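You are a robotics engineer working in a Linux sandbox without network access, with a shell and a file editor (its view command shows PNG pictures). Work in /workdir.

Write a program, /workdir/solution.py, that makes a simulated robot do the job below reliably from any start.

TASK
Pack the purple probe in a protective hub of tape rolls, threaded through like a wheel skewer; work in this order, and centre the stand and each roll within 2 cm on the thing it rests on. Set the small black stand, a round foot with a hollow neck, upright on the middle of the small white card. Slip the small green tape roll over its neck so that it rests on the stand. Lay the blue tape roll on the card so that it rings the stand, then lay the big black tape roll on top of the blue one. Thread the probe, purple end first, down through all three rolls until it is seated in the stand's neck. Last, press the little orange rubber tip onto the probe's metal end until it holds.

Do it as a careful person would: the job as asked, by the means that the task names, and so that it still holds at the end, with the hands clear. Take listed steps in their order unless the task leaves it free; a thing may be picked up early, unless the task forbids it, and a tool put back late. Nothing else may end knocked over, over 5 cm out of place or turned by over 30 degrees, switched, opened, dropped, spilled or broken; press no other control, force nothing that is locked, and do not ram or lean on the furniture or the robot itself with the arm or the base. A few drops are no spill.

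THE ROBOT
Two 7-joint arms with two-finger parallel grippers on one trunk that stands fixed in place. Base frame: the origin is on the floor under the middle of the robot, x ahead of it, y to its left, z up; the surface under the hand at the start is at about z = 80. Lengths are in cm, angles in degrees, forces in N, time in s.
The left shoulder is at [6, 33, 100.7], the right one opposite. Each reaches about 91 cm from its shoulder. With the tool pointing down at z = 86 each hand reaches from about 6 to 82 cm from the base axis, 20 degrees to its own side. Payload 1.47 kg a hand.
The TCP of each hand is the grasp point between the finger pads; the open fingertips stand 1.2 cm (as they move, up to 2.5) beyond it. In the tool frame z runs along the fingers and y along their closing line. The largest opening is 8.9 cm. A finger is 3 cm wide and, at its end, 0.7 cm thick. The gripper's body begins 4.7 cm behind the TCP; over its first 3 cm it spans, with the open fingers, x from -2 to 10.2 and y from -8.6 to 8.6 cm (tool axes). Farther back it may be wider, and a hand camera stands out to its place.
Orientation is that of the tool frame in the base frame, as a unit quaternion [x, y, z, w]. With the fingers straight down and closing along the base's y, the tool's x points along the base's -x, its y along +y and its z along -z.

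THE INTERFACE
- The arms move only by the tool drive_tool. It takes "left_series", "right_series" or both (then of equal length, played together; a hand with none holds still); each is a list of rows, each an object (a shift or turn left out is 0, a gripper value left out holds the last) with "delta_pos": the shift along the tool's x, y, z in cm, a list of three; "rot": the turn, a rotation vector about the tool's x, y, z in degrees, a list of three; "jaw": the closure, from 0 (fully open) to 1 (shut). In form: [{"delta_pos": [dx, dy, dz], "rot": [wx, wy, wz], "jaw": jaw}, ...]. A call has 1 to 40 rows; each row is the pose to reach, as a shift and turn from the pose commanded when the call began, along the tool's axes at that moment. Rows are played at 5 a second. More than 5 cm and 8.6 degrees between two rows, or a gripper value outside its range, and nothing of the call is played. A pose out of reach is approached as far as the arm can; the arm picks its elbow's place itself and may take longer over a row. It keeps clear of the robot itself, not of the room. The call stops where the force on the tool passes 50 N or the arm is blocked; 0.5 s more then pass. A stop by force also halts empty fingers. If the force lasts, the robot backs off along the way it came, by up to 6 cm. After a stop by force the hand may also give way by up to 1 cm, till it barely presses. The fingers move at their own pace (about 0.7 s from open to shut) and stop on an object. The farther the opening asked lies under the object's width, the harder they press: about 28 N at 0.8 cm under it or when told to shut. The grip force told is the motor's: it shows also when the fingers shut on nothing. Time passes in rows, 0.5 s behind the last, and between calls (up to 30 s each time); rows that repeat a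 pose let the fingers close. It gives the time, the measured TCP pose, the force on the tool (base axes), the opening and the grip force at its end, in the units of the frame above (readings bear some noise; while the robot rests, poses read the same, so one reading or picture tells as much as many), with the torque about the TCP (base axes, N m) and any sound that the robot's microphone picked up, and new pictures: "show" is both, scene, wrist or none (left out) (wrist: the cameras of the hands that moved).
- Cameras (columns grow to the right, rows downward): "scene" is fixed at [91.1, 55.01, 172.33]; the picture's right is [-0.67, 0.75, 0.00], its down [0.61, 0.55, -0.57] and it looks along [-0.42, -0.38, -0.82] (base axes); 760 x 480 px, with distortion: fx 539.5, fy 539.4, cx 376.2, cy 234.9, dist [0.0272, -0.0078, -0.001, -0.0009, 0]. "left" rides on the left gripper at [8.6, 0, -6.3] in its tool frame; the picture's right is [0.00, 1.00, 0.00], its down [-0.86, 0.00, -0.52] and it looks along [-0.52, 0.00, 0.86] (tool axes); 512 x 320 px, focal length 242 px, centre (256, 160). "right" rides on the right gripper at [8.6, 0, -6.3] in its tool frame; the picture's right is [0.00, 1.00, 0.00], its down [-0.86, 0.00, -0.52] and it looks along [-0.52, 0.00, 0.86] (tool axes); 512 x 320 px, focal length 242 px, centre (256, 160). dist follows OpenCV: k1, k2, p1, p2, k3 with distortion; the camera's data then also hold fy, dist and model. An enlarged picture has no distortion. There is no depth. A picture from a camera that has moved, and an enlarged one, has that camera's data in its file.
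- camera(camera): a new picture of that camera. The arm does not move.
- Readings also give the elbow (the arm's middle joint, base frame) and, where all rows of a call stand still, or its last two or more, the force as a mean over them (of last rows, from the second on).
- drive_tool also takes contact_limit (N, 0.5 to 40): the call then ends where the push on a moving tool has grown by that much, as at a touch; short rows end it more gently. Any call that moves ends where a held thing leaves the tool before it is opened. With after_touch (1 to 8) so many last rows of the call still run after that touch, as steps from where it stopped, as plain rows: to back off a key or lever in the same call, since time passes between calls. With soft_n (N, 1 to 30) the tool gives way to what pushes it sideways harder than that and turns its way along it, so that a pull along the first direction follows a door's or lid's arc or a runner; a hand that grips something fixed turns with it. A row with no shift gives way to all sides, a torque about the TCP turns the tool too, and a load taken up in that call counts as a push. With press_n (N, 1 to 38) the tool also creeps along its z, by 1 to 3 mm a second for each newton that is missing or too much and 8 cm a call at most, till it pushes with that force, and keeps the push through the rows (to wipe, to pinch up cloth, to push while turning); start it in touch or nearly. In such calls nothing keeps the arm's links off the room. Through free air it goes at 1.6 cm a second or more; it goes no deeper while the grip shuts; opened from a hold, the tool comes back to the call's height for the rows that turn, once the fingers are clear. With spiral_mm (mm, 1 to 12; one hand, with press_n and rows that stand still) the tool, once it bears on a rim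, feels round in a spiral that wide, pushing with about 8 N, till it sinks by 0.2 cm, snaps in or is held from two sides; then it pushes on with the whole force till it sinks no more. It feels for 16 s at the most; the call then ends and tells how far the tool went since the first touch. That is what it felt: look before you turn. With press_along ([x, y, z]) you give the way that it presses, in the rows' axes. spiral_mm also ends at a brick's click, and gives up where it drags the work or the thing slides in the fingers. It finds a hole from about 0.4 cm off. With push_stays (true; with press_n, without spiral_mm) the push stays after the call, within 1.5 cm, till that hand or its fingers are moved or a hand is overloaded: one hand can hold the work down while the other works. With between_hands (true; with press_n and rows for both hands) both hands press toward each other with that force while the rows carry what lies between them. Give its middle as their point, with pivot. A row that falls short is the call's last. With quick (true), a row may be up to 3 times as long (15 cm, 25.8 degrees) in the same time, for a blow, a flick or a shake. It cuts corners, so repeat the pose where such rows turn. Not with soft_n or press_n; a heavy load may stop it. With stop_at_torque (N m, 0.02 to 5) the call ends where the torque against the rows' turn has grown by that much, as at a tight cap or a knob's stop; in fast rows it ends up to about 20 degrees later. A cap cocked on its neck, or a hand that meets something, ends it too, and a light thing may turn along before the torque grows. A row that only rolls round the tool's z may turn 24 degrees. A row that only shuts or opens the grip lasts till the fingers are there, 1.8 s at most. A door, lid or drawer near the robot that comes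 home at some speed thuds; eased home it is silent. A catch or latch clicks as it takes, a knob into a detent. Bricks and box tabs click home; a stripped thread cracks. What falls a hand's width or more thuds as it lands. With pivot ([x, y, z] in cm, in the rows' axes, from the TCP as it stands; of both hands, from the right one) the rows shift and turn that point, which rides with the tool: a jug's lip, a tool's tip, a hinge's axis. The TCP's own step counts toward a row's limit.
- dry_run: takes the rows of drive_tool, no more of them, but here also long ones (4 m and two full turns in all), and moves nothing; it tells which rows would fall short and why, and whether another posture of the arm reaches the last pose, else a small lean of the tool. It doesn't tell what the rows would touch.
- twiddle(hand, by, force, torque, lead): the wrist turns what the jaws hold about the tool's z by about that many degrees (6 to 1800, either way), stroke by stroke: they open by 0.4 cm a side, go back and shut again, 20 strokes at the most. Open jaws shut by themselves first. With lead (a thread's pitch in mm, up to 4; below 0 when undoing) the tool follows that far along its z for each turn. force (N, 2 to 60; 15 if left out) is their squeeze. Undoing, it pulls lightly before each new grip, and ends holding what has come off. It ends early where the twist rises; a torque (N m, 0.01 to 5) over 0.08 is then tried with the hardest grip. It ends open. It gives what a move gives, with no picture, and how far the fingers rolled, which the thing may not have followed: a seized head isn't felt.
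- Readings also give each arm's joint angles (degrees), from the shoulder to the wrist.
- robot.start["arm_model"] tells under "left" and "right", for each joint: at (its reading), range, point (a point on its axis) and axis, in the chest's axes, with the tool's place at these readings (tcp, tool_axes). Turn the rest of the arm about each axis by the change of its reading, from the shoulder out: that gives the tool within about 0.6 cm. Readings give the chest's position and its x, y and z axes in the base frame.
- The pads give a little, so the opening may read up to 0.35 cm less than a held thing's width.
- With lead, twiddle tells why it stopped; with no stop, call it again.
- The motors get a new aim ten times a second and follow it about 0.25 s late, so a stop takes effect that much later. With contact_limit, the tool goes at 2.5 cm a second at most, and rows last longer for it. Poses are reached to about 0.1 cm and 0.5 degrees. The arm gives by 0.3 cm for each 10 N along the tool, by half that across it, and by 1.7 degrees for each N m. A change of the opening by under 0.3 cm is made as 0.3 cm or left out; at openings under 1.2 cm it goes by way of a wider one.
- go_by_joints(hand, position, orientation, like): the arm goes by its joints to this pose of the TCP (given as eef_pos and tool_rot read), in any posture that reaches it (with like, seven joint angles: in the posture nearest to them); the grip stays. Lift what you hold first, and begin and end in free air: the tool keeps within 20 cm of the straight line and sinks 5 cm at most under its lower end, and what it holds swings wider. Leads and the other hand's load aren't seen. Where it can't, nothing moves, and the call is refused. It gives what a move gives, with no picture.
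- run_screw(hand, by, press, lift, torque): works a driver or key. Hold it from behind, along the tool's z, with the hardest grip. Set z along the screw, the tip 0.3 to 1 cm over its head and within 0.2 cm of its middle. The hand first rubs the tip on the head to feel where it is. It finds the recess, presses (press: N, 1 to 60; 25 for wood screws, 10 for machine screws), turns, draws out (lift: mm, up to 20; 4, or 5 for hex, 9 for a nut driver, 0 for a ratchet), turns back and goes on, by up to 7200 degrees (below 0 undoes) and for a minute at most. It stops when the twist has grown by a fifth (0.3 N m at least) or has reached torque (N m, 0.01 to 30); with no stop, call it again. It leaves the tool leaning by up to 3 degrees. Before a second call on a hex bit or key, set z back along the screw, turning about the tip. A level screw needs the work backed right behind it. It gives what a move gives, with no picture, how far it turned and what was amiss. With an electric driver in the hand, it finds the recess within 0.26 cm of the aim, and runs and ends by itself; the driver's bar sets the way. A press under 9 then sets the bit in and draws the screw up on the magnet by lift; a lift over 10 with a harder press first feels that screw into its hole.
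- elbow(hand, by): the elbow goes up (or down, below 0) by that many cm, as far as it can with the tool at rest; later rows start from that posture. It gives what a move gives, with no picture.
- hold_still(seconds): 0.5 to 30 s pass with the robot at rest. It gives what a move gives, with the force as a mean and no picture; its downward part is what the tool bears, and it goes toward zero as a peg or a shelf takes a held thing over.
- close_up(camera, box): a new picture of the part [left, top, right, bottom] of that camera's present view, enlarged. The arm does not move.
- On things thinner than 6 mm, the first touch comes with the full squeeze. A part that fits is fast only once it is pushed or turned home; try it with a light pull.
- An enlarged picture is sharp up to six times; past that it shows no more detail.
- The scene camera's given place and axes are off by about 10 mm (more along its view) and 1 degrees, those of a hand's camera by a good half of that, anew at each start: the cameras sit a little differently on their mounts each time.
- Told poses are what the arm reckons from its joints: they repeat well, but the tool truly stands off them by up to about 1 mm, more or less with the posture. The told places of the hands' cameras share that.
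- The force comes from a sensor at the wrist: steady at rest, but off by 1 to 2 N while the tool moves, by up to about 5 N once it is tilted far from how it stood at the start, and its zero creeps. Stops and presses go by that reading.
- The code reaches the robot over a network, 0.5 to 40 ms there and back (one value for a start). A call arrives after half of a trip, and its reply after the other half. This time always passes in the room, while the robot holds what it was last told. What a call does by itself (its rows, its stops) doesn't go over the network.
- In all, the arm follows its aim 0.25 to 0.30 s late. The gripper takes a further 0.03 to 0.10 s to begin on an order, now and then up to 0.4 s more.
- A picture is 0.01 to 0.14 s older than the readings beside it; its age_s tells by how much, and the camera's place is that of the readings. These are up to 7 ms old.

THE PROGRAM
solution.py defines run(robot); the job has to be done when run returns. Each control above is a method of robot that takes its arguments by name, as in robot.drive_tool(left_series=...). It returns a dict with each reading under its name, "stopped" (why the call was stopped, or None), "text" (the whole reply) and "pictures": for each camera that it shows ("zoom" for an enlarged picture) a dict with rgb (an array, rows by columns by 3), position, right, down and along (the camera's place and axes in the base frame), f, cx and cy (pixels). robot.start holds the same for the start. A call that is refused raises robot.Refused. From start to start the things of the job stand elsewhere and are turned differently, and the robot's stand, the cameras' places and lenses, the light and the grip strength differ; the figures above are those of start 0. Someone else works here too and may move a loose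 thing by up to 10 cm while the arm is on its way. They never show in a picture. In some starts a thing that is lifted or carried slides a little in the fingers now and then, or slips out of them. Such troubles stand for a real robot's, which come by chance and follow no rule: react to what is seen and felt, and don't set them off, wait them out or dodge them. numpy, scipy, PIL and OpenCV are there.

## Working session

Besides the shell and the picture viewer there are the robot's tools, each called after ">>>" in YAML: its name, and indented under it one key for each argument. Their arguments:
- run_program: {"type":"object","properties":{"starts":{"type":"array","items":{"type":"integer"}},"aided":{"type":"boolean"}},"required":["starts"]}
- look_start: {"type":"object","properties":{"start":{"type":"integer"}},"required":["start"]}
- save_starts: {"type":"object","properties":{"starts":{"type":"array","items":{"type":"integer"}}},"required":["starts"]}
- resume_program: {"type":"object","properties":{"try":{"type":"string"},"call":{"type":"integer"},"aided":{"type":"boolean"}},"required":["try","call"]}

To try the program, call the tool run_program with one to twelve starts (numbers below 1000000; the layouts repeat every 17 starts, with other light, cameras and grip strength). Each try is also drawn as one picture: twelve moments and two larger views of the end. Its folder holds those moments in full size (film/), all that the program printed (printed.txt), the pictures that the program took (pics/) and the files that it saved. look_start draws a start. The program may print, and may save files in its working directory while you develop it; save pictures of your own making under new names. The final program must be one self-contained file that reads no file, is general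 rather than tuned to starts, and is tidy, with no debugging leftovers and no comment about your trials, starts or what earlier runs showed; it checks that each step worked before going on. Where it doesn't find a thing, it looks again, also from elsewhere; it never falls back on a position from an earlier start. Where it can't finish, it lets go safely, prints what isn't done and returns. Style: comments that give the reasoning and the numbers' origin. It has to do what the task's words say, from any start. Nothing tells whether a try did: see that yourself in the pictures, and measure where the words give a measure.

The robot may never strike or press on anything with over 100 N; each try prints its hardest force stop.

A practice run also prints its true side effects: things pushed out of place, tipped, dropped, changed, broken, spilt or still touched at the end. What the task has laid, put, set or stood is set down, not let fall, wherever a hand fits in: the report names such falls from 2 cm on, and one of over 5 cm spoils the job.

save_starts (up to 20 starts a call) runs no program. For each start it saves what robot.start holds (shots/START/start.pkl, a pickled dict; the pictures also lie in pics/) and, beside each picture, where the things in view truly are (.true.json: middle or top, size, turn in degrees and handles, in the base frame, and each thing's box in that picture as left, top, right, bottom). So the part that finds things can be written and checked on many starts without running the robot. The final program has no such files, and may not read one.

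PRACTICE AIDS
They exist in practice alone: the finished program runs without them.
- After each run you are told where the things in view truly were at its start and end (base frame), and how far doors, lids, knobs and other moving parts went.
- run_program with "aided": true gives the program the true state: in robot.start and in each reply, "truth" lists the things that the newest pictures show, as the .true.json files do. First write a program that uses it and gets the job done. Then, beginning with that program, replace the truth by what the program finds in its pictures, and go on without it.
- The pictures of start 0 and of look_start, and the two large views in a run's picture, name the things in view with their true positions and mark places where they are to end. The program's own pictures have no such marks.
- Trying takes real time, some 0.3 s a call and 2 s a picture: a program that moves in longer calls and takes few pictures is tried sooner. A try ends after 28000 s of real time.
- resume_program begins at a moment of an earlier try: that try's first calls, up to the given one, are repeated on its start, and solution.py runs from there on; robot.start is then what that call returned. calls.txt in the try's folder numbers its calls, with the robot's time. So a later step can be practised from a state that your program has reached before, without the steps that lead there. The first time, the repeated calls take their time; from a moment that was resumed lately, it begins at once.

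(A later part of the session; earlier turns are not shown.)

>>> run_program:
  starts: [1,3,4,6,8,12,15,16]
  aided: true

```text
start 1: the program ran to its end; ended at 172 s after 93 calls; force stops 0; side effects: none; picture: runs/016_start1/film.png
truly, at the start (base frame, cm): probe stand middle [57.3, 3.0, 82.7], turned -107.0 degrees; test log card middle [47.8, -10.4, 80.0], turned 160.0 degrees; insulating tape middle [38.9, 8.6, 80.9], turned -64.0 degrees; masking tape middle [51.0, 20.3, 81.2], turned 100.0 degrees; duct tape middle [49.0, -53.9, 82.4], turned -165.0 degrees; touch probe middle [40.6, -20.0, 80.8], turned -90.0 degrees; probe stand well top [57.3, 3.0, 80.8], turned -107.0 degrees; rubber tip middle [58.0, -12.0, 81.1], turned -90.0 degrees; meter switch middle [66.3, -26.7, 85.7], turned to 60.0 degrees (shut 0.0, open 60.0); log button middle [63.7, -33.5, 85.2], slid to -0.0 (shut 0.0, open 0.4); plus jog button middle [64.2, 27.3, 85.6], slid to -0.0 (shut 0.0, open 0.4); stop knob middle [69.3, 24.9, 87.9], slid to 0.0 (shut 0.0, open 0.8); minus jog button middle [64.2, 31.3, 85.6], slid to -0.0 (shut 0.0, open 0.4); tare button middle [67.5, -31.3, 85.2], slid to -0.0 (shut 0.0, open 0.4); clear button middle [67.5, -35.7, 85.2], slid to -0.0 (shut 0.0, open 0.4)
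truly, at the end (base frame, cm): probe stand middle [47.9, -10.5, 82.8], turned -110.0 degrees; test log card middle [47.8, -10.4, 80.0], turned 160.0 degrees; insulating tape middle [47.9, -10.4, 82.3], turned -62.0 degrees; masking tape middle [48.2, -10.3, 81.3], turned 81.0 degrees; duct tape middle [49.0, -53.9, 82.4], turned -165.0 degrees; touch probe middle [40.6, -20.0, 80.8], turned -90.0 degrees; probe stand well top [47.9, -10.5, 80.9], turned -110.0 degrees; go button middle [64.2, 43.7, 85.6], slid to -0.0 (shut 0.0, open 0.4); home button middle [64.2, 39.7, 85.6], slid to -0.0 (shut 0.0, open 0.4); sweep button middle [64.2, 35.7, 85.6], slid to -0.0 (shut 0.0, open 0.4); 20 g test weight middle [64.0, -51.3, 81.9], turned -90.0 degrees; 50 g test weight middle [64.0, -54.1, 82.2], turned -90.0 degrees; log button middle [63.7, -33.5, 85.2], slid to -0.0 (shut 0.0, open 0.4); unit dial middle [66.3, -40.3, 85.7], turned to -40.0 degrees (shut -40.0, open 40.0); 100 g test weight middle [64.0, -57.5, 82.6], turned -90.0 degrees; minus jog button middle [64.2, 31.3, 85.6], slid to -0.0 (shut 0.0, open 0.4)
truly, parts that move: meter switch turns from 0 (shut) to 60 (open) degrees: 60 at the start, 60 to 60 on the way, 60 at the end; log button slides from 0 (shut) to 4 (open) mm: -0 at the start, -0 to -0 on the way, -0 at the end; plus jog button slides from 0 (shut) to 4 (open) mm: -0 at the start, -0 to -0 on the way, -0 at the end; stop knob slides from 0 (shut) to 8 (open) mm: 0 at the start, 0 to 0 on the way, 0 at the end; minus jog button slides from 0 (shut) to 4 (open) mm: -0 at the start, -0 to -0 on the way, -0 at the end; tare button slides from 0 (shut) to 4 (open) mm: -0 at the start, -0 to -0 on the way, -0 at the end; clear button slides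 from 0 (shut) to 4 (open) mm: -0 at the start, -0 to -0 on the way, -0 at the end; go button slides from 0 (shut) to 4 (open) mm: -0 at the start, -0 to -0 on the way, -0 at the end
done: find the things
done: set the stand on the card
done: slip the green roll over its neck
the blue roll slipped out of the fingers; trying again
there is no room for the hand; trying again
there is no room for the hand; trying again
there is no room for the hand; trying again
there is no room for the hand; trying again
there is no room for the hand; trying again
Stopped: too many attempts came to nothing. Not done: lay the blue roll round the stand; lay the black roll on the blue one; seat the probe in the neck; press the rubber tip onto the probe.

start 3: the program ran to its end; ended at 309 s after 171 calls; force stops 0; side effects: none; picture: runs/016_start3/film.png
truly, at the start (base frame, cm): probe stand middle [61.9, 7.3, 82.7], turned 26.0 degrees; test log card middle [39.9, -3.5, 80.0], turned 28.0 degrees; insulating tape middle [38.7, 9.3, 80.9], turned 133.0 degrees; masking tape middle [54.2, 35.9, 81.2], turned 4.0 degrees; duct tape middle [43.7, -39.3, 82.4], turned -167.0 degrees; touch probe middle [40.6, -15.0, 80.8], turned -90.0 degrees; probe stand well top [61.9, 7.3, 80.8], turned 26.0 degrees; plus jog button middle [64.2, 32.3, 85.6], slid to -0.0 (shut 0.0, open 0.4); minus jog button middle [64.2, 36.3, 85.6], slid to -0.0 (shut 0.0, open 0.4); stop knob middle [69.3, 29.9, 87.9], slid to 0.0 (shut 0.0, open 0.8); rubber tip middle [58.0, -7.0, 81.1], turned -90.0 degrees; home button middle [64.2, 44.7, 85.6], slid to -0.0 (shut 0.0, open 0.4); meter switch middle [66.3, -21.7, 85.7], turned to 60.0 degrees (shut 0.0, open 60.0); angle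 dial middle [73.1, 35.7, 86.1], turned to 120.0 degrees (shut -120.0, open 120.0); log button middle [63.7, -28.5, 85.2], slid to -0.0 (shut 0.0, open 0.4); go button middle [64.2, 48.7, 85.6], slid to -0.0 (shut 0.0, open 0.4)
truly, at the end (base frame, cm): probe stand middle [40.1, -3.6, 82.8], turned 28.0 degrees; test log card middle [39.9, -3.5, 80.0], turned 28.0 degrees; insulating tape middle [40.4, -3.7, 82.3], turned 134.0 degrees; masking tape middle [40.0, -3.5, 81.3], turned -2.0 degrees; duct tape middle [40.0, -3.5, 85.0], turned -161.0 degrees; touch probe middle [40.1, -3.6, 87.3], turned -17.0 degrees; probe stand well top [40.1, -3.6, 80.9], turned 28.0 degrees; minus jog button middle [64.2, 36.3, 85.6], slid to -0.0 (shut 0.0, open 0.4); 100 g test weight middle [64.0, -52.5, 82.6], turned -90.0 degrees; 50 g test weight middle [64.0, -49.1, 82.2], turned -90.0 degrees; 20 g test weight middle [64.0, -46.3, 81.9], turned -90.0 degrees; 200 g test weight middle [64.0, -56.5, 83.1], turned -90.0 degrees; weight block middle [64.0, -51.9, 80.8], turned -90.0 degrees; plus jog button middle [64.2, 32.3, 85.6], slid to -0.0 (shut 0.0, open 0.4); unit dial middle [66.3, -35.3, 85.7], turned to -40.0 degrees (shut -40.0, open 40.0)
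truly, parts that move: plus jog button slides from 0 (shut) to 4 (open) mm: -0 at the start, -0 to -0 on the way, -0 at the end; minus jog button slides from 0 (shut) to 4 (open) mm: -0 at the start, -0 to -0 on the way, -0 at the end; stop knob slides from 0 (shut) to 8 (open) mm: 0 at the start, 0 to 0 on the way, 0 at the end; home button slides from 0 (shut) to 4 (open) mm: -0 at the start, -0 to -0 on the way, -0 at the end; meter switch turns from 0 (shut) to 60 (open) degrees: 60 at the start, 60 to 60 on the way, 60 at the end; angle dial turns from -120 (shut) to 120 (open) degrees: 120 at the start, 120 to 120 on the way, 120 at the end; log button slides from 0 (shut) to 4 (open) mm: -0 at the start, -0 to -0 on the way, -0 at the end; go button slides from 0 (shut) to 4 (open) mm: -0 at the start, -0 to -0 on the way, -0 at the end
done: find the things
done: set the stand on the card
done: slip the green roll over its neck
done: lay the blue roll round the stand
done: lay the black roll on the blue one
done: seat the probe in the neck
done: press the rubber tip onto the probe

start 4: the program ran to its end; ended at 291 s after 166 calls; force stops 0; side effects: none; picture: runs/016_start4/film.png
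truly, at the start (base frame, cm): probe stand middle [63.0, 12.7, 82.7], turned -65.0 degrees; test log card middle [46.6, 4.4, 80.0], turned 108.0 degrees; insulating tape middle [55.6, 28.4, 80.9], turned -40.0 degrees; masking tape middle [49.6, 43.9, 81.2], turned -132.0 degrees; duct tape middle [48.5, -19.3, 82.4], turned -82.0 degrees; touch probe middle [40.6, -10.0, 80.8], turned -90.0 degrees; probe stand well top [63.0, 12.7, 80.8], turned -65.0 degrees; meter switch middle [66.3, -16.7, 85.7], turned to 60.0 degrees (shut 0.0, open 60.0); rubber tip middle [58.0, -2.0, 81.1], turned -90.0 degrees; log button middle [63.7, -23.5, 85.2], slid to -0.0 (shut 0.0, open 0.4); tare button middle [67.5, -21.3, 85.2], slid to -0.0 (shut 0.0, open 0.4); plus jog button middle [64.2, 37.3, 85.6], slid to -0.0 (shut 0.0, open 0.4); minus jog button middle [64.2, 41.3, 85.6], slid to -0.0 (shut 0.0, open 0.4); clear button middle [67.5, -25.7, 85.2], slid to -0.0 (shut 0.0, open 0.4); stop knob middle [69.3, 34.9, 87.9], slid to 0.0 (shut 0.0, open 0.8); sweep button middle [64.2, 45.7, 85.6], slid to -0.0 (shut 0.0, open 0.4)
truly, at the end (base frame, cm): probe stand middle [46.7, 4.5, 82.8], turned -73.0 degrees; test log card middle [46.6, 4.4, 80.0], turned 107.0 degrees; insulating tape middle [46.9, 4.4, 82.3], turned -46.0 degrees; masking tape middle [46.4, 4.5, 81.3], turned -132.0 degrees; duct tape middle [46.6, 4.6, 85.0], turned -80.0 degrees; touch probe middle [46.6, 4.5, 87.3], turned -32.0 degrees; probe stand well top [46.7, 4.5, 80.9], turned -73.0 degrees; home button middle [64.2, 49.7, 85.6], slid to -0.0 (shut 0.0, open 0.4); sweep button middle [64.2, 45.7, 85.6], slid to -0.0 (shut 0.0, open 0.4); go button middle [64.2, 53.7, 85.6], slid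 to -0.0 (shut 0.0, open 0.4); minus jog button middle [64.2, 41.3, 85.6], slid to -0.0 (shut 0.0, open 0.4); plus jog button middle [64.2, 37.3, 85.6], slid to -0.0 (shut 0.0, open 0.4); 20 g test weight middle [64.0, -41.3, 81.9], turned -90.0 degrees; 500 g test weight middle [63.5, -60.0, 83.1], turned -90.0 degrees; weight block middle [64.0, -46.9, 80.8], turned -90.0 degrees; speed dial middle [68.9, 47.3, 86.1], turned to 40.0 degrees (shut -40.0, open 40.0)
truly, parts that move: meter switch turns from 0 (shut) to 60 (open) degrees: 60 at the start, 60 to 60 on the way, 60 at the end; log button slides from 0 (shut) to 4 (open) mm: -0 at the start, -0 to -0 on the way, -0 at the end; tare button slides from 0 (shut) to 4 (open) mm: -0 at the start, -0 to -0 on the way, -0 at the end; plus jog button slides from 0 (shut) to 4 (open) mm: -0 at the start, -0 to -0 on the way, -0 at the end; minus jog button slides from 0 (shut) to 4 (open) mm: -0 at the start, -0 to -0 on the way, -0 at the end; clear button slides from 0 (shut) to 4 (open) mm: -0 at the start, -0 to -0 on the way, -0 at the end; stop knob slides from 0 (shut) to 8 (open) mm: 0 at the start, 0 to 0 on the way, 0 at the end; sweep button slides from 0 (shut) to 4 (open) mm: -0 at the start, -0 to -0 on the way, -0 at the end
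done: find the things
done: set the stand on the card
done: slip the green roll over its neck
done: lay the blue roll round the stand
done: lay the black roll on the blue one
done: seat the probe in the neck
done: press the rubber tip onto the probe

start 6: the program ran to its end; ended at 300 s after 170 calls; force stops 0; side effects: none; picture: runs/016_start6/film.png
truly, at the start (base frame, cm): probe stand middle [66.1, 2.2, 82.7], turned 19.0 degrees; test log card middle [44.3, -7.4, 80.0], turned -172.0 degrees; insulating tape middle [48.5, 12.3, 80.9], turned 50.0 degrees; masking tape middle [50.6, 27.4, 81.2], turned 67.0 degrees; duct tape middle [38.9, -46.9, 82.4], turned 94.0 degrees; touch probe middle [40.6, -15.0, 80.8], turned -90.0 degrees; probe stand well top [66.1, 2.2, 80.8], turned 19.0 degrees; rubber tip middle [58.0, -7.0, 81.1], turned -90.0 degrees; meter switch middle [66.3, -21.7, 85.7], turned to 60.0 degrees (shut 0.0, open 60.0); log button middle [63.7, -28.5, 85.2], slid to -0.0 (shut 0.0, open 0.4); plus jog button middle [64.2, 32.3, 85.6], slid to -0.0 (shut 0.0, open 0.4); tare button middle [67.5, -26.3, 85.2], slid to -0.0 (shut 0.0, open 0.4); clear button middle [67.5, -30.7, 85.2], slid to -0.0 (shut 0.0, open 0.4); minus jog button middle [64.2, 36.3, 85.6], slid to -0.0 (shut 0.0, open 0.4); stop knob middle [69.3, 29.9, 87.9], slid to 0.0 (shut 0.0, open 0.8); unit dial middle [66.3, -35.3, 85.7], turned to -40.0 degrees (shut -40.0, open 40.0)
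truly, at the end (base frame, cm): probe stand middle [44.2, -7.4, 82.8], turned 22.0 degrees; test log card middle [44.3, -7.4, 80.0], turned -172.0 degrees; insulating tape middle [44.2, -7.7, 82.3], turned 45.0 degrees; masking tape middle [44.3, -7.1, 81.3], turned 62.0 degrees; duct tape middle [44.3, -7.2, 85.0], turned 88.0 degrees; touch probe middle [49.5, 28.1, 80.8], turned 162.0 degrees; probe stand well top [44.2, -7.4, 80.9], turned 22.0 degrees; plus jog button middle [64.2, 32.3, 85.6], slid to -0.0 (shut 0.0, open 0.4); stop knob middle [69.3, 29.9, 87.9], slid to 0.0 (shut 0.0, open 0.8); minus jog button middle [64.2, 36.3, 85.6], slid to -0.0 (shut 0.0, open 0.4); sweep button middle [64.2, 40.7, 85.6], slid to -0.0 (shut 0.0, open 0.4); angle dial middle [73.1, 35.7, 86.1], turned to 120.0 degrees (shut -120.0, open 120.0); home button middle [64.2, 44.7, 85.6], slid to -0.0 (shut 0.0, open 0.4); speed dial middle [68.9, 42.3, 86.1], turned to 40.0 degrees (shut -40.0, open 40.0); turntable middle [80.4, 5.0, 90.9], turned to 90.0 degrees (shut 0.0, open 90.0); white bar middle [82.2, 5.0, 95.0], turned -90.0 degrees
truly, parts that move: meter switch turns from 0 (shut) to 60 (open) degrees: 60 at the start, 60 to 60 on the way, 60 at the end; log button slides from 0 (shut) to 4 (open) mm: -0 at the start, -0 to -0 on the way, -0 at the end; plus jog button slides from 0 (shut) to 4 (open) mm: -0 at the start, -0 to -0 on the way, -0 at the end; tare button slides from 0 (shut) to 4 (open) mm: -0 at the start, -0 to -0 on the way, -0 at the end; clear button slides from 0 (shut) to 4 (open) mm: -0 at the start, -0 to -0 on the way, -0 at the end; minus jog button slides from 0 (shut) to 4 (open) mm: -0 at the start, -0 to -0 on the way, -0 at the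 end; stop knob slides from 0 (shut) to 8 (open) mm: 0 at the start, 0 to 0 on the way, 0 at the end; unit dial turns from -40 (shut) to 40 (open) degrees: -40 at the start, -40 to -40 on the way, -40 at the end
done: find the things
done: set the stand on the card
the green roll slipped out of the fingers; trying again
the left hand did not get where it should; trying again
done: slip the green roll over its neck
done: lay the blue roll round the stand
done: lay the black roll on the blue one
the left arm finds no way; trying again
the left arm finds no way; trying again
the left arm finds no way; trying again
the left arm finds no way; trying again
the left arm finds no way; trying again
the left arm finds no way; trying again
Stopped: too many attempts came to nothing. Not done: seat the probe in the neck; press the rubber tip onto the probe.
the left arm finds no way
the probe slipped out of the fingers

start 8: the program ran to its end; ended at 320 s after 180 calls; force stops 0; side effects: none; picture: runs/016_start8/film.png
truly, at the start (base frame, cm): probe stand middle [75.1, -7.0, 82.7], turned 80.0 degrees; test log card middle [56.0, 23.0, 80.0], turned 97.0 degrees; insulating tape middle [56.2, 12.5, 80.9], turned -169.0 degrees; masking tape middle [51.2, 43.7, 81.2], turned 15.0 degrees; duct tape middle [53.8, -44.5, 82.4], turned -139.0 degrees; touch probe middle [50.6, -10.0, 80.8], turned -90.0 degrees; probe stand well top [75.1, -7.0, 80.8], turned 80.0 degrees; rubber tip middle [68.0, -2.0, 81.1], turned -90.0 degrees
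truly, at the end (base frame, cm): probe stand middle [55.9, 23.0, 82.8], turned 120.0 degrees; test log card middle [56.0, 23.0, 80.0], turned 97.0 degrees; insulating tape middle [56.2, 23.2, 82.3], turned -164.0 degrees; masking tape middle [55.7, 22.9, 81.3], turned 18.0 degrees; duct tape middle [53.4, -45.6, 82.4], turned -150.0 degrees; touch probe middle [50.6, -10.0, 80.8], turned -90.0 degrees; probe stand well top [55.9, 23.0, 80.9], turned 120.0 degrees
truly, parts that move: plus jog button slides from 0 (shut) to 4 (open) mm: -0 at the start, -0 to -0 on the way, -0 at the end; stop knob slides from 0 (shut) to 8 (open) mm: 0 at the start, 0 to 0 on the way, 0 at the end; minus jog button slides from 0 (shut) to 4 (open) mm: -0 at the start, -0 to -0 on the way, -0 at the end; turntable turns from 0 (shut) to 90 (open) degrees: 90 at the start, 90 to 90 on the way, 90 at the end; force plate slides from 0 (shut) to 0 (open) mm: -0 at the start, -0 to -0 on the way, -0 at the end; sweep button slides from 0 (shut) to 4 (open) mm: -0 at the start, -0 to -0 on the way, -0 at the end; angle dial turns from -120 (shut) to 120 (open) degrees: 120 at the start, 120 to 120 on the way, 120 at the end; home button slides from 0 (shut) to 4 (open) mm: -0 at the start, -0 to -0 on the way, -0 at the end
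done: find the things
done: set the stand on the card
done: slip the green roll over its neck
done: lay the blue roll round the stand
there is no room for the hand; trying again
there is no room for the hand; trying again
there is no room for the hand; trying again
there is no room for the hand; trying again
there is no room for the hand; trying again
there is no room for the hand; trying again
Stopped: too many attempts came to nothing. Not done: lay the black roll on the blue one; seat the probe in the neck; press the rubber tip onto the probe.

start 12: the program ran to its end; ended at 465 s after 272 calls; force stops 0; side effects: none; picture: runs/016_start12/film.png
truly, at the start (base frame, cm): probe stand middle [67.3, 3.0, 82.7], turned -66.0 degrees; test log card middle [49.8, 12.8, 80.0], turned -133.0 degrees; insulating tape middle [65.0, 15.6, 80.9], turned -104.0 degrees; masking tape middle [53.7, 50.0, 81.2], turned 68.0 degrees; duct tape middle [54.4, -41.6, 82.4], turned -105.0 degrees; touch probe middle [50.6, -15.0, 80.8], turned -90.0 degrees; probe stand well top [67.3, 3.0, 80.8], turned -66.0 degrees; rubber tip middle [68.0, -7.0, 81.1], turned -90.0 degrees; log button middle [73.7, -28.5, 85.2], slid to -0.0 (shut 0.0, open 0.4); meter switch middle [76.3, -21.7, 85.7], turned to 60.0 degrees (shut 0.0, open 60.0); tare button middle [77.5, -26.3, 85.2], slid to -0.0 (shut 0.0, open 0.4); clear button middle [77.5, -30.7, 85.2], slid to -0.0 (shut 0.0, open 0.4); unit dial middle [76.3, -35.3, 85.7], turned to -40.0 degrees (shut -40.0, open 40.0)
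truly, at the end (base frame, cm): probe stand middle [49.9, 12.7, 82.8], turned -73.0 degrees; test log card middle [49.9, 12.8, 80.0], turned -133.0 degrees; insulating tape middle [50.2, 12.8, 82.3], turned -97.0 degrees; masking tape middle [49.6, 12.5, 81.3], turned 70.0 degrees; duct tape middle [49.7, 12.6, 85.0], turned -103.0 degrees; touch probe middle [50.1, 12.7, 87.3], turned -32.0 degrees; rubber tip middle [50.1, 12.7, 93.8], turned -97.0 degrees
truly, parts that move: log button slides from 0 (shut) to 4 (open) mm: -0 at the start, -0 to -0 on the way, -0 at the end; meter switch turns from 0 (shut) to 60 (open) degrees: 60 at the start, 60 to 60 on the way, 60 at the end; tare button slides from 0 (shut) to 4 (open) mm: -0 at the start, -0 to -0 on the way, -0 at the end; clear button slides from 0 (shut) to 4 (open) mm: -0 at the start, -0 to -0 on the way, -0 at the end; unit dial turns from -40 (shut) to 40 (open) degrees: -40 at the start, -40 to -40 on the way, -40 at the end; plus jog button slides from 0 (shut) to 4 (open) mm: -0 at the start, -0 to -0 on the way, -0 at the end; stop knob slides from 0 (shut) to 8 (open) mm: 0 at the start, 0 to 0 on the way, 0 at the end; minus jog button slides from 0 (shut) to 4 (open) mm: -0 at the start, -0 to -0 on the way, -0 at the end
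done: find the things
the stand does not go down onto the card; trying again
the stand does not go down onto the card; trying again
done: set the stand on the card
done: slip the green roll over its neck
done: lay the blue roll round the stand
done: lay the black roll on the blue one
done: seat the probe in the neck
done: press the rubber tip onto the probe

start 15: the program ran to its end; ended at 450 s after 246 calls; force stops 0; side effects: none; picture: runs/016_start15/film.png
truly, at the start (base frame, cm): probe stand middle [76.4, 7.5, 82.7], turned 11.0 degrees; test log card middle [50.7, 18.1, 80.0], turned 47.0 degrees; insulating tape middle [48.9, 3.0, 80.9], turned 66.0 degrees; masking tape middle [58.4, 36.5, 81.2], turned -29.0 degrees; duct tape middle [59.9, -44.7, 82.4], turned -157.0 degrees; touch probe middle [50.6, -15.0, 80.8], turned -90.0 degrees; probe stand well top [76.4, 7.5, 80.8], turned 11.0 degrees; rubber tip middle [68.0, -7.0, 81.1], turned -90.0 degrees; plus jog button middle [74.2, 32.3, 85.6], slid to -0.0 (shut 0.0, open 0.4); minus jog button middle [74.2, 36.3, 85.6], slid to -0.0 (shut 0.0, open 0.4); stop knob middle [79.3, 29.9, 87.9], slid to 0.0 (shut 0.0, open 0.8); sweep button middle [74.2, 40.7, 85.6], slid to -0.0 (shut 0.0, open 0.4)
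truly, at the end (base frame, cm): probe stand middle [50.8, 18.0, 82.8], turned 42.0 degrees; test log card middle [50.7, 18.1, 80.0], turned 47.0 degrees; insulating tape middle [51.0, 18.0, 82.3], turned 69.0 degrees; masking tape middle [50.6, 18.2, 81.3], turned -30.0 degrees; duct tape middle [50.9, 18.4, 85.0], turned -156.0 degrees; touch probe middle [50.8, 18.0, 87.3], turned -17.0 degrees; probe stand well top [50.8, 18.0, 80.9], turned 42.0 degrees
truly, parts that move: plus jog button slides from 0 (shut) to 4 (open) mm: -0 at the start, -0 to -0 on the way, -0 at the end; minus jog button slides from 0 (shut) to 4 (open) mm: -0 at the start, -0 to -0 on the way, -0 at the end; stop knob slides from 0 (shut) to 8 (open) mm: 0 at the start, 0 to 0 on the way, 0 at the end; sweep button slides from 0 (shut) to 4 (open) mm: -0 at the start, -0 to -0 on the way, -0 at the end; go button slides from 0 (shut) to 4 (open) mm: -0 at the start, -0 to -0 on the way, -0 at the end; speed dial turns from -40 (shut) to 40 (open) degrees: 40 at the start, 40 to 40 on the way, 40 at the end; angle dial turns from -120 (shut) to 120 (open) degrees: 120 at the start, 120 to 120 on the way, 120 at the end; home button slides from 0 (shut) to 4 (open) mm: -0 at the start, -0 to -0 on the way, -0 at the end
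done: find the things
done: set the stand on the card
done: slip the green roll over its neck
done: lay the blue roll round the stand
done: lay the black roll on the blue one
done: seat the probe in the neck
the probe's end is not to be made out; trying again
the probe's end is not to be made out; trying again
the probe's end is not to be made out; trying again
the probe's end is not to be made out; trying again
the probe's end is not to be made out; trying again
the probe's end is not to be made out; trying again
Stopped: too many attempts came to nothing. Not done: press the rubber tip onto the probe.

start 16: the program ran to its end; ended at 307 s after 172 calls; force stops 0; side effects: none; picture: runs/016_start16/film.png
truly, at the start (base frame, cm): probe stand middle [75.1, 5.5, 82.7], turned -130.0 degrees; test log card middle [54.2, 17.6, 80.0], turned -113.0 degrees; insulating tape middle [64.6, 42.5, 80.9], turned 93.0 degrees; masking tape middle [68.7, 19.9, 81.2], turned 75.0 degrees; duct tape middle [53.0, -44.6, 82.4], turned 162.0 degrees; touch probe middle [50.6, -10.0, 80.8], turned -90.0 degrees; probe stand well top [75.1, 5.5, 80.8], turned -130.0 degrees; rubber tip middle [68.0, -2.0, 81.1], turned -90.0 degrees; log button middle [73.7, -23.5, 85.2], slid to -0.0 (shut 0.0, open 0.4); meter switch middle [76.3, -16.7, 85.7], turned to 60.0 degrees (shut 0.0, open 60.0); tare button middle [77.5, -21.3, 85.2], slid to -0.0 (shut 0.0, open 0.4); clear button middle [77.5, -25.7, 85.2], slid to -0.0 (shut 0.0, open 0.4); unit dial middle [76.3, -30.3, 85.7], turned to -40.0 degrees (shut -40.0, open 40.0); plus jog button middle [74.2, 37.3, 85.6], slid to -0.0 (shut 0.0, open 0.4); minus jog button middle [74.2, 41.3, 85.6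], slid to -0.0 (shut 0.0, open 0.4); stop knob middle [79.3, 34.9, 87.9], slid to 0.0 (shut 0.0, open 0.8)
truly, at the end (base frame, cm): probe stand middle [54.4, 17.5, 82.8], turned -123.0 degrees; test log card middle [54.2, 17.6, 80.0], turned -113.0 degrees; insulating tape middle [54.5, 17.5, 82.3], turned 48.0 degrees; masking tape middle [54.3, 17.5, 81.3], turned 77.0 degrees; duct tape middle [54.3, 17.5, 85.0], turned -178.0 degrees; touch probe middle [54.2, 17.4, 87.3], turned -13.0 degrees; probe stand well top [54.4, 17.5, 80.9], turned -123.0 degrees; rubber tip middle [54.2, 17.4, 93.8], turned -38.0 degrees
truly, parts that move: log button slides from 0 (shut) to 4 (open) mm: -0 at the start, -0 to -0 on the way, -0 at the end; meter switch turns from 0 (shut) to 60 (open) degrees: 60 at the start, 60 to 60 on the way, 60 at the end; tare button slides from 0 (shut) to 4 (open) mm: -0 at the start, -0 to -0 on the way, -0 at the end; clear button slides from 0 (shut) to 4 (open) mm: -0 at the start, -0 to -0 on the way, -0 at the end; unit dial turns from -40 (shut) to 40 (open) degrees: -40 at the start, -40 to -40 on the way, -40 at the end; plus jog button slides from 0 (shut) to 4 (open) mm: -0 at the start, -0 to -0 on the way, -0 at the end; minus jog button slides from 0 (shut) to 4 (open) mm: -0 at the start, -0 to -0 on the way, -0 at the end; stop knob slides from 0 (shut) to 8 (open) mm: 0 at the start, 0 to 0 on the way, 0 at the end
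done: find the things
done: set the stand on the card
done: slip the green roll over its neck
done: lay the blue roll round the stand
done: lay the black roll on the blue one
done: seat the probe in the neck
done: press the rubber tip onto the probe
```

```bash
cd /workdir; cat > dev/lg.sh <<'EOF'
#!/bin/bash
# lg.sh run from-pattern count [m|j]
awk "/$2/{f=1} f" /workdir/runs/$1/log.txt | grep -v "> park" | { [ -n "$4" ] && cat || grep -v "    mv"; } | { [ "$4" = j ] && cat || sed 's/ J \[[^]]*\]//'; } | sed 's/  */ /g; s/\[ /[/g; s/ \]/]/g; s/stopped in row//; s/(.* hand)://; s/; the commanded.*//; s/^ *[0-9.]* c/c/; s/ fit v/ v/; s/ moved \[[^]]*\]//' | cut -c1-150 | head -${3:-40}
EOF
dev/lg.sh 016_start1 "set_down left stand" 200 m | awk '/pick blue/{f=1} f' | sed -n '14,40p'; echo; dev/lg.sh 016_start8 "pick black" 30 m | tail -18; echo;  dev/lg.sh 016_start12 "> set_down" 32 m
```

```text
c86 mv l 5 [46.55 19.28 87.31] w 2.04 F [0.4 -0.1 -1.5] 
c86 -> True
c86 > set_down left stand 
c86 > plan_yaw left 
c86 -> 105
c86 > inspect_support left stand 
c87 mv l 17 [43.46 -11.58 90.77] w 0.0 F [0.1 -0.1 -0.5]  17  the held thing left the tool
c87 < inspect_support RAISED Setback('the blue roll slipped out of the fingers')
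c87 < set_down RAISED Setback('the blue roll slipped out of the fingers')
c87 > pick blue roll 
c87 > search blue roll 
c88 mv l 7 [43.49 -11.57 105.95] w 0.0 F [0.3 -0.1 -0.1] 
c89 mv l 0 [29.92 48.03 107.97] w 0.0 F [0.3 -0.2 -0.1] 
c90 mv r 16 [39.42 -11.53 108.21] w 8.87 F [-0.2 -0.3 -0.2] 
c92 v38 confirm blue roll q 1.00 [48.3 -10.17 81.22] tilt 0.0 ERR [0.1 0.13 -0.08] ttilt 0
c92 v38 confirm blue roll q 1.00 [48.29 -10.17 81.29] tilt 0.7 ERR [0.09 0.13 -0.01] ttilt 0
c92 > plan_grasp blue roll 
c92 < plan_grasp RAISED Setback('there is no room for the hand')
c92 < pick RAISED Setback('there is no room for the hand')
c92 > pick blue roll 
c92 > plan_grasp blue roll 
c92 < plan_grasp RAISED Setback('there is no room for the hand')
c92 < pick RAISED Setback('there is no room for the hand')
c92 > pick blue roll 
c92 > plan_grasp blue roll 
c92 < plan_grasp RAISED Setback('there is no room for the hand')
c92 < pick RAISED Setback('there is no room for the hand')

c111 mv r 2 [49.25 -43.09 84.55] w 2.21 F [0.3 -0.1 -0.2] 
c112 mv r 6 [49.24 -43.03 87.61] w 2.21 F [-0.2 0.1 -2.3] 
c112 -> True
c112 > set_down right blue roll 
c112 > plan_yaw right 
c112 < plan_yaw RAISED Setback('there is no room for the hand')
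c112 < set_down RAISED Setback('there is no room for the hand')
c112 > put_back right
c113 mv r 1 [49.31 -43.06 87.99] w 2.21 F [0. 0.1 -2.2] 
c114 mv r 17 contact=3.0 [49.21 -43.07 84.53] w 2.21 F [0. -0.1 -2.1]  16  TOUCH
c114 > release right
c115 mv r 2 [49.21 -43.07 84.53] w 2.89 F [0.2 0. 0.2] 
c116 mv r 7 [49.27 -43.11 93.61] w 2.89 F [-0.1 0.2 0.2] 
c116 > pick black roll 
c116 > plan_grasp black roll 
c116 grasp right [49.22 -43.05 84.55] -109.9479286676377 [-0.03 -0.1 0.] 3.45 4.2 cpu 1.3
c117 mv r 1 [49.17 -42.96 95.43] w 2.89 F [-0.2 -0.3 0.2] 
c118 mv r 2 [49.17 -42.95 95.44] w 4.15 F [-0.2 -0.1 0.3] 

c53 > set_down left card 
c53 > plan_yaw left 
c53 -> 105
c53 > inspect_support left card 
c54 mv l 11 [43.34 14.18 88.3] w 2.63 F [0.3 0.3 -4.] 
c55 v28 confirm card q 1.00 [49.81 12.82 80.02] tilt 0.0 ERR [0.01 0.02 0.02] ttilt 0
c55 v28 confirm card q 1.00 [49.82 12.82 79.97] tilt 0.4 ERR [0.02 0.02 -0.03] ttilt 0
c56 mv l 3 [49.86 12.62 88.33] w 2.63 F [0. -0.1 -4.] 
c57 mv l 1 [49.86 12.83 88.32] w 2.63 F [0.1 0.2 -3.8] 
c58 mv l 17 contact=3.0 [49.83 12.82 85.79] w 2.63 F [-0.1 0.1 -3.1]  13  TOUCH
c59 mv l 2 [49.81 12.8 88.37] w 2.63 F [0.3 0.2 -3.7] 
c59 > plan_yaw left 
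c59 -> 105
c59 > inspect_support left card 
c60 mv l 3 [43.25 14.14 88.29] w 2.63 F [0. 0.3 -3.9] 
c61 v29 confirm card q 1.00 [49.79 12.84 80.02] tilt 0.0 ERR [-0.01 0.04 0.02] ttilt 0
c61 v29 confirm card q 1.00 [49.8 12.85 79.96] tilt 0.5 ERR [0. 0.05 -0.04] ttilt 0
c62 mv l 3 [49.85 12.69 88.31] w 2.63 F [0.2 0.2 -3.5] 
c63 mv l 1 [49.76 12.79 88.28] w 2.63 F [0.2 0.3 -3.6] 
c64 mv l 17 contact=3.0 [49.73 12.81 85.77] w 2.63 F [0.4 -0.1 -2.8]  13  TOUCH
c65 mv l 2 [49.76 12.67 88.33] w 2.63 F [0. 0.1 -4.1] 
c65 > plan_yaw left 
c65 -> 105
c65 > inspect_support left card 
c66 mv l 3 [43.31 14.22 88.29] w 2.63 F [0.1 0.1 -3.7] 
c67 v30 confirm card q 0.99 [49.8 12.83 80.02] tilt 0.0 ERR [-0. 0.03 0.02] ttilt 0
c67 v30 confirm card q 0.99 [49.8 12.83 80.] tilt 0.4 ERR [-0. 0.03 -0.] ttilt 0
c68 mv l 3 [49.86 12.79 88.31] w 2.63 F [0. 0. -3.6] 
c69 mv l 1 [49.72 12.73 88.38] w 2.63 F [0.1 0. -3.8] 
c70 mv l 17 contact=3.0 [49.77 12.75 85.77] w 2.63 F [-0.4 0.1 -2.5]  13  TOUCH
c71 mv l 2 [49.75 12.73 88.34] w 2.63 F [-0.2 0.4 -4.] 
c71 > plan_yaw left 
```

```bash
cd /workdir; dev/lg.sh 016_start6 "pick green" 60 j | sed -n '12,40p'; echo; dev/lg.sh 016_start6 "pick probe" 40 j | sed -n '3,30p'; echo; dev/lg.sh 016_start15 "> press_on" 10 m; for s in 3 4 12 16; do echo; dev/lg.sh 016_start$s "> press_on" 50 m | sed -n '7,$p' | grep -v "confirm\|release\|w 3\.[12]"; done
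```

```text
c74 mv l 11 contact=5 [48.54 12.29 82.52] w 8.88 F [0.1 -0.2 0.2] J [-26 21 53 126 -24 44 -106] 
c75 mv l 2 [48.53 12.3 82.51] w 6.07 F [-0.1 -0.2 0.3] J [-26 21 53 126 -24 44 -106] 
c76 mv l 5 [48.51 12.26 85.51] w 1.79 F [0. -0.2 -0.1] J [-29 17 56 125 -19 48 -110]  5  the held thing left the tool
c76 < grab RAISED Setback('the green roll slipped out of the fingers')
c76 < pick RAISED Setback('the green roll slipped out of the fingers')
c76 > pick green roll 
c76 > search green roll 
c77 mv l 25 [48.54 12.24 85.95] w 0.0 F [-0.2 -0.4 -0.1] J [-29 16 57 125 -18 48 -110]  1  the held thing left the tool
c77 < search RAISED Setback('the left hand did not get where it should')
c77 < pick RAISED Setback('the left hand did not get where it should')
c77 > pick green roll 
c77 > search green roll 
c78 mv l 24 [44.46 12.29 108.] w 0.0 F [-1. 0.7 -0.4] J [-40 -59 53 132 45 60 -4] 
c80 v36 confirm green roll q 1.00 [48.58 12.25 80.92] tilt 0.0 ERR [0.08 0.05 0.02] ttilt 0
c80 v36 confirm green roll q 1.00 [48.58 12.24 81.05] tilt 0.6 ERR [0.08 0.04 0.15] ttilt 0
c80 > plan_grasp green roll 
c80 grasp left [48.58 12.25 82.52] -178.59569098490425 [0. -0. 0.] 1.65 8.9 cpu 0.7
c81 mv l 7 [48.56 12.13 92.14] w 0.0 F [0. -0.3 0.2] J [-76 -37 90 118 41 68 -3] 
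c82 mv l 2 [48.46 12.15 92.14] w 8.88 F [-0.1 -0.1 -0.1] J [-76 -37 90 118 41 68 -3] 
c83 v37 confirm green roll q 1.00 [48.5 12.24 80.94] tilt 0.0 ERR [-0. 0.04 0.04] ttilt 0
c83 v37 confirm green roll q 1.00 [48.51 12.23 80.97] tilt 0.4 ERR [0.01 0.03 0.07] ttilt 0
c84 mv l 5 contact=5 [48.52 12.33 85.13] w 8.88 F [-0.2 -0.3 0.2] J [-82 -41 100 122 48 60 -6] 
c85 v38 confirm green roll q 1.00 [48.53 12.23 80.95] tilt 0.0 ERR [0.03 0.03 0.05] ttilt 0
c85 v38 confirm green roll q 1.00 [48.52 12.23 80.95] tilt 0.3 ERR [0.02 0.03 0.05] ttilt 0
c85 > grab left green roll 
c86 mv l 11 contact=5 [48.59 12.25 82.6] w 8.88 F [-0.2 -0.2 0.] J [-84 -42 104 123 51 58 -8] 
c87 mv l 2 [48.57 12.24 82.59] w 6.0 F [-0.2 -0.3 0.1] J [-84 -42 104 123 51 57 -8] 
c88 mv l 5 [48.6 12.25 85.6] w 6.0 F [-0.4 -0.1 -0.5] J [-81 -40 99 122 47 60 -6] 
c88 -> True

c133 grasp left [36.24 -14.77 83.] -0.2635106119954287 [-0. -25. -0.] 10.5 3.0 cpu 0.3
c134 mv r 4 [48.36 -9.42 105.96] w 2.88 F [0.7 -0.9 -0.1] J [-5 1 35 101 0 78 -30] 
c135 mv r 0 [29.96 -48.04 107.94] w 2.88 F [0.7 -0.4 0.3] J [-30 -38 -1 132 -1 87 -102] 
c136 mv l 27 [32.73 -14.81 90.58] w 2.76 F [-0.7 0.6 -0.2] J [-55 -24 118 117 -2 41 -111] 
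c137 mv l 2 [32.75 -14.77 90.6] w 3.08 F [-0.7 0.6 0.] J [-55 -24 118 117 -2 41 -111] 
c138 v52 confirm probe q 0.92 [40.73 -15.05 80.74] tilt 90.0 ERR [0.13 -0.05 -0.06] ttilt 90
c138 v52 confirm probe q 0.93 [40.85 -15.05 80.68] tilt 90.3 ERR [0.25 -0.05 -0.12] ttilt 90
c139 mv l 5 contact=5 [35.52 -14.94 85.24] w 3.08 F [-0.7 0.5 0.1] J [-65 -32 126 117 4 33 -116] 
c140 v53 confirm probe q 0.88 [40.76 -15.01 80.75] tilt 90.0 ERR [0.16 -0.01 -0.05] ttilt 90
c140 v53 confirm probe q 0.87 [40.68 -15.01 80.79] tilt 90.0 ERR [0.08 -0.01 -0.01] ttilt 90
c140 > grab left probe 
c141 mv l 10 contact=5 [36.64 -15.01 83.02] w 3.08 F [-0.7 0.6 0.3] J [-70 -35 129 116 6 30 -118] 
c142 mv l 2 [36.64 -15.01 83.01] w 1.52 F [-0.9 0.5 0.1] J [-69 -35 129 116 6 30 -118] 
c143 mv l 2 [36.64 -15.02 83.01] w 3.08 F [-0.7 0.5 0.2] J [-69 -35 129 116 6 30 -118] 
c143 -> False
c144 mv l 6 [32.87 -14.98 91.21] w 3.08 F [-0.6 0.6 0.1] J [-55 -24 118 116 -2 41 -112] 
c144 > plan_grasp probe 
c144 grasp left [36.63 -14.99 83.] -0.32310128095744517 [-0. -25.01 -0.] 10.5 3.0 cpu 0.3
c145 mv l 1 [33.1 -14.97 90.6] w 3.08 F [-0.7 0.7 -0.2] J [-56 -26 119 116 -1 41 -112] 
c146 mv l 2 [33.09 -14.96 90.59] w 3.08 F [-0.6 0.7 -0.2] J [-56 -26 119 116 -1 41 -112] 
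c147 v54 confirm probe q 0.93 [40.76 -14.75 80.75] tilt 90.0 ERR [0.16 -0.05 -0.05] ttilt 90
c147 v54 confirm probe q 0.93 [40.83 -14.75 80.71] tilt 90.3 ERR [0.23 -0.05 -0.09] ttilt 90
c148 mv l 4 contact=5 [35.52 -14.85 85.27] w 3.08 F [-0.8 0.7 0.1] J [-65 -32 126 117 4 33 -116] 
c149 v55 confirm probe q 0.87 [40.74 -14.74 80.76] tilt 90.0 ERR [0.14 -0.04 -0.04] ttilt 90
c149 v55 confirm probe q 0.87 [40.71 -14.74 80.77] tilt 90.1 ERR [0.11 -0.04 -0.03] ttilt 90
c149 > grab left probe 
c150 mv l 11 contact=5 [36.62 -14.71 82.99] w 3.08 F [-0.8 0.9 0.1] J [-69 -35 129 117 6 30 -118] 
c151 mv l 2 [36.63 -14.7 83.01] w 1.52 F [-0.6 0.8 0.3] J [-69 -34 129 117 7 30 -118] 

c150 > press_on right
c150 > plan_yaw right 
c150 -> 345
c151 mv r 13 [50.43 17.63 98.68] w 1.55 F [0. 0.2 -0.2] 
c152 v56 look_in_hand rubber tip q 1.00 [50.88 17.59 96.51] tilt 1.1 ERR [0.18 0.09 -0.49] ttilt 1
c153 mv r 1 [50.19 17.53 98.87] w 1.55 F [-0.2 -0.1 0.] 
c154 v57 look_in_hand rubber tip q 1.00 [50.68 17.45 96.7] tilt 1.5 ERR [0.18 0.05 -0.5] ttilt 1
c155 v58 sight_probe probe q 0.14 [50.2 17.35 86.95] tilt 0.0 ERR [-0.6 -0.65 -0.35] ttilt 0
c155 < press_on RAISED Setback("the probe's end is not to be made out")
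c155 > put_back right

c157 v59 look_in_hand rubber tip q 0.89 [40.09 -3.71 96.84] tilt 0.9 ERR [0.09 -0.11 -0.06] ttilt 2
c158 v60 sight_probe probe q 0.96 [40.29 -3.74 87.23] tilt 0.0 ERR [0.09 -0.14 -0.07] ttilt 0
c159 mv r 2 [40.21 -3.62 96.96] w 1.56 F [-0.8 -0.3 0.2] 
c160 mv r 24 contact=11 [40.32 -3.57 95.54] w 1.52 F [-0.8 -0.3 1.3]  16  TOUCH
c161 v61 look_in_hand rubber tip q 0.92 [40.4 -3.74 93.79] tilt 2.0 ERR [0.1 -0.14 -0.11] ttilt 2
c162 mv r 14 contact=16 [40.4 -3.48 95.4] w 1.56 F [-0.9 -0.4 1.1]  9  TOUCH
c162 > tip_holds right
c163 v62 sight_probe probe q 0.97 [40.41 -3.67 87.23] tilt 0.1 ERR [0.21 -0.07 -0.07] ttilt 2
c164 mv r 3 [40.43 -3.54 95.88] w 1.56 F [-1. -0.1 -0.4] 
c165 v63 sight_probe probe q 0.51 [40.44 -3.69 87.23] tilt 0.2 ERR [0.14 -0.09 -0.57] ttilt 2
c165 v63 sight_probe probe q 0.98 [40.44 -3.7 87.72] tilt 0.3 ERR [0.14 -0.1 -0.08] ttilt 2
c166 mv r 4 contact=3.0 [40.44 -3.38 95.39] w 1.56 F [-0.8 -0.4 0.4]  4  TOUCH
c166 -> True
c168 > rests_on rubber tip probe 
c169 -> True

c147 v53 look_in_hand rubber tip q 0.93 [46.72 4.23 97.07] tilt 1.6 ERR [0.12 -0.07 0.07] ttilt 2
c148 v54 sight_probe probe q 0.96 [46.57 4.28 87.23] tilt 0.1 ERR [-0.13 -0.12 -0.07] ttilt 0
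c149 mv r 2 [46.44 4.43 96.7] w 1.55 F [-0.1 -0.1 -0.1] 
c150 mv r 24 contact=11 [46.53 4.48 96.4] w 1.55 F [-0.2 -0.2 1.2]  10  TOUCH
c151 v55 look_in_hand rubber tip q 0.95 [46.38 4.31 94.68] tilt 0.9 ERR [-0.12 -0.19 -0.12] ttilt 3
c152 v56 sight_probe probe q 0.94 [46.62 4.29 87.21] tilt 0.0 ERR [-0.08 -0.11 -0.09] ttilt 0
c153 mv r 1 [46.44 4.39 96.79] w 1.55 F [0.1 0. -0.3] 
c154 mv r 1 [46.79 4.44 96.91] w 1.55 F [0.1 0.2 0.1] 
c155 mv r 24 contact=11 [46.9 4.55 95.48] w 1.55 F [0.2 -0.1 1.4]  18  TOUCH
c156 v57 look_in_hand rubber tip q 0.98 [46.69 4.37 93.76] tilt 1.7 ERR [-0.21 -0.13 -0.14] ttilt 3
c157 mv r 14 contact=16 [46.98 4.64 95.34] w 1.55 F [0.6 -0.1 1.5]  11  TOUCH
c157 > tip_holds right
c158 v58 sight_probe probe q 1.00 [46.71 4.48 87.21] tilt 0.0 ERR [0.01 -0.02 -0.09] ttilt 2
c159 mv r 3 [46.87 4.49 95.82] w 1.55 F [0.2 0.3 -0.8] 
c160 v59 sight_probe probe q 0.50 [46.72 4.36 87.21] tilt 0.2 ERR [0.02 -0.04 -0.59] ttilt 1
c160 v59 sight_probe probe q 1.00 [46.7 4.34 87.69] tilt 0.1 ERR [-0. -0.06 -0.11] ttilt 1
c161 mv r 4 contact=3.0 [46.98 4.63 95.35] w 1.52 F [0. -0.1 0.3]  4  TOUCH
c161 -> True
c163 > rests_on rubber tip probe 
c164 -> True

c238 v73 look_in_hand rubber tip q 0.91 [49.84 12.55 96.96] tilt 0.8 ERR [-0.06 -0.15 0.06] ttilt 1
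c239 v74 sight_probe probe q 0.96 [49.92 12.44 87.27] tilt 0.1 ERR [-0.08 -0.16 -0.03] ttilt 0
c240 mv r 2 [49.84 12.41 96.86] w 1.57 F [-0.3 0.1 -0.4] 
c241 mv r 24 contact=11 [49.93 12.54 96.42] w 1.57 F [-0.3 0.3 1.2]  11  TOUCH
c242 v75 look_in_hand rubber tip q 1.00 [49.96 12.6 94.82] tilt 0.5 ERR [-0.04 -0.1 0.02] ttilt 1
c243 v76 sight_probe probe q 0.96 [50. 12.59 87.34] tilt 0.0 ERR [0. -0.11 0.04] ttilt 1
c244 mv r 1 [49.84 12.49 96.86] w 1.57 F [-0.3 0. 0.] 
c245 mv r 1 [49.92 12.56 96.91] w 1.57 F [-0.2 0.1 0.1] 
c246 mv r 1 [50.05 12.53 96.93] w 1.57 F [0.1 -0.2 -0.3] 
c247 mv r 1 [49.92 12.54 96.94] w 1.57 F [-0.3 0.1 -0.2] 
c248 mv r 1 [50.06 12.54 96.93] w 1.57 F [-0.1 0.4 -0.6] 
c249 mv r 1 [49.91 12.55 96.93] w 1.57 F [-0.1 0.4 -0.2] 
c250 mv r 1 [50.04 12.54 96.92] w 1.57 F [0. 0.4 -0.2] 
c251 mv r 1 [49.91 12.58 96.92] w 1.57 F [-0.1 0.2 -0.3] 
c252 mv r 1 [50.06 12.53 96.95] w 1.57 F [0.2 0.2 -0.7] 
c253 mv r 1 [49.95 12.49 96.94] w 1.57 F [0.4 -0.1 -0.2] 
c254 mv r 1 [50. 12.6 96.95] w 1.57 F [0.5 0.1 -0.2] 
c255 mv r 1 [50.03 12.56 96.91] w 1.57 F [-0.3 -0.1 -0.5] 
c256 mv r 24 contact=11 [49.99 12.5 96.43] w 1.57 F [0.1 0.3 0.8]  11  TOUCH
c257 v77 look_in_hand rubber tip q 1.00 [50.01 12.56 94.8] tilt 0.2 ERR [-0.09 -0.14 0.] ttilt 1
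c258 v78 sight_probe probe q 0.98 [49.91 12.5 87.33] tilt 0.0 ERR [-0.09 -0.1 0.03] ttilt 0
c259 mv r 1 [49.97 12.48 96.83] w 1.57 F [-0.3 -0.1 0.] 
c260 mv r 1 [49.87 12.43 96.9] w 1.57 F [-0.3 0.1 -0.2] 
c261 mv r 24 contact=11 [50.05 12.62 95.54] w 1.57 F [0.1 0. 0.5]  19  TOUCH
c262 v79 look_in_hand rubber tip q 1.00 [50.09 12.7 93.94] tilt 0.8 ERR [-0.01 -0.1 0.04] ttilt 1
c263 mv r 14 contact=16 [50.01 12.68 95.39] w 1.57 F [-1.2 -0.7 0.9]  10  TOUCH
c263 > tip_holds right
c264 v80 sight_probe probe q 0.99 [50.06 12.65 87.33] tilt 0.0 ERR [-0.04 -0.15 0.03] ttilt 1
c265 mv r 3 [49.99 12.58 95.91] w 1.57 F [0.1 0.2 -0.8] 
c266 v81 sight_probe probe q 0.49 [50.05 12.64 87.33] tilt 0.0 ERR [-0.05 -0.06 -0.47] ttilt 0
c266 v81 sight_probe probe q 0.99 [50.05 12.62 87.85] tilt 0.1 ERR [-0.05 -0.08 0.05] ttilt 0
c267 mv r 4 contact=3.0 [50.04 12.61 95.4] w 1.57 F [-0.6 0.1 0.3]  4  TOUCH
c267 -> True
c269 > rests_on rubber tip probe 
c270 -> True

c148 v53 look_in_hand rubber tip q 1.00 [54.43 17.5 96.87] tilt 1.3 ERR [0.03 0.1 -0.23] ttilt 2
c149 v54 sight_probe probe q 0.94 [54.32 17.7 87.23] tilt 0.0 ERR [-0.08 0.1 -0.07] ttilt 0
c150 mv r 2 [53.84 17.65 97.09] w 1.6 F [0.1 0.1 -0.3] 
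c151 mv r 1 [53.83 17.66 97.07] w 1.6 F [0. 0. -0.2] 
c152 mv r 1 [53.9 17.55 97.16] w 1.6 F [-0.1 0. -0.3] 
c153 mv r 1 [53.92 17.56 97.04] w 1.6 F [0. 0. -0.2] 
c154 mv r 1 [53.86 17.66 97.14] w 1.6 F [0. 0.1 -0.2] 
c155 mv r 1 [53.86 17.65 97.13] w 1.6 F [0.1 0.1 -0.3] 
c156 mv r 1 [53.9 17.57 97.13] w 1.6 F [0.1 0.3 -0.3] 
c157 mv r 1 [53.91 17.57 97.13] w 1.6 F [0.1 0.2 -0.2] 
c158 mv r 1 [53.86 17.65 97.03] w 1.6 F [0.1 0.3 -0.3] 
c159 mv r 1 [53.9 17.56 97.14] w 1.6 F [0. 0.1 -0.2] 
c160 mv r 1 [53.9 17.56 97.12] w 1.6 F [0.1 0. -0.2] 
c161 mv r 24 contact=11 [53.95 17.67 95.55] w 1.6 F [0.2 0. 1.]  19  TOUCH
c162 v55 look_in_hand rubber tip q 0.91 [54.28 17.72 93.75] tilt 1.7 ERR [-0.02 0.12 -0.15] ttilt 1
c163 mv r 14 contact=16 [53.97 17.79 95.41] w 1.6 F [0.7 0.4 0.5]  13  TOUCH
c163 > tip_holds right
c164 v56 sight_probe probe q 0.84 [54.32 17.8 87.23] tilt 0.1 ERR [-0.08 0.1 -0.07] ttilt 1
c165 mv r 3 [53.92 17.7 95.88] w 1.6 F [0.4 0.6 -1.] 
c166 v57 sight_probe probe q 0.39 [54.33 17.7 87.23] tilt 0.0 ERR [0.03 0.2 -0.57] ttilt 1
c166 v57 sight_probe probe q 0.87 [54.25 17.7 87.69] tilt 0.1 ERR [-0.05 0.2 -0.11] ttilt 1
c167 mv r 4 contact=3.0 [54.01 17.8 95.41] w 1.6 F [0.3 0.3 0.1]  4  TOUCH
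c167 -> True
c169 > rests_on rubber tip probe 
c170 -> True
```

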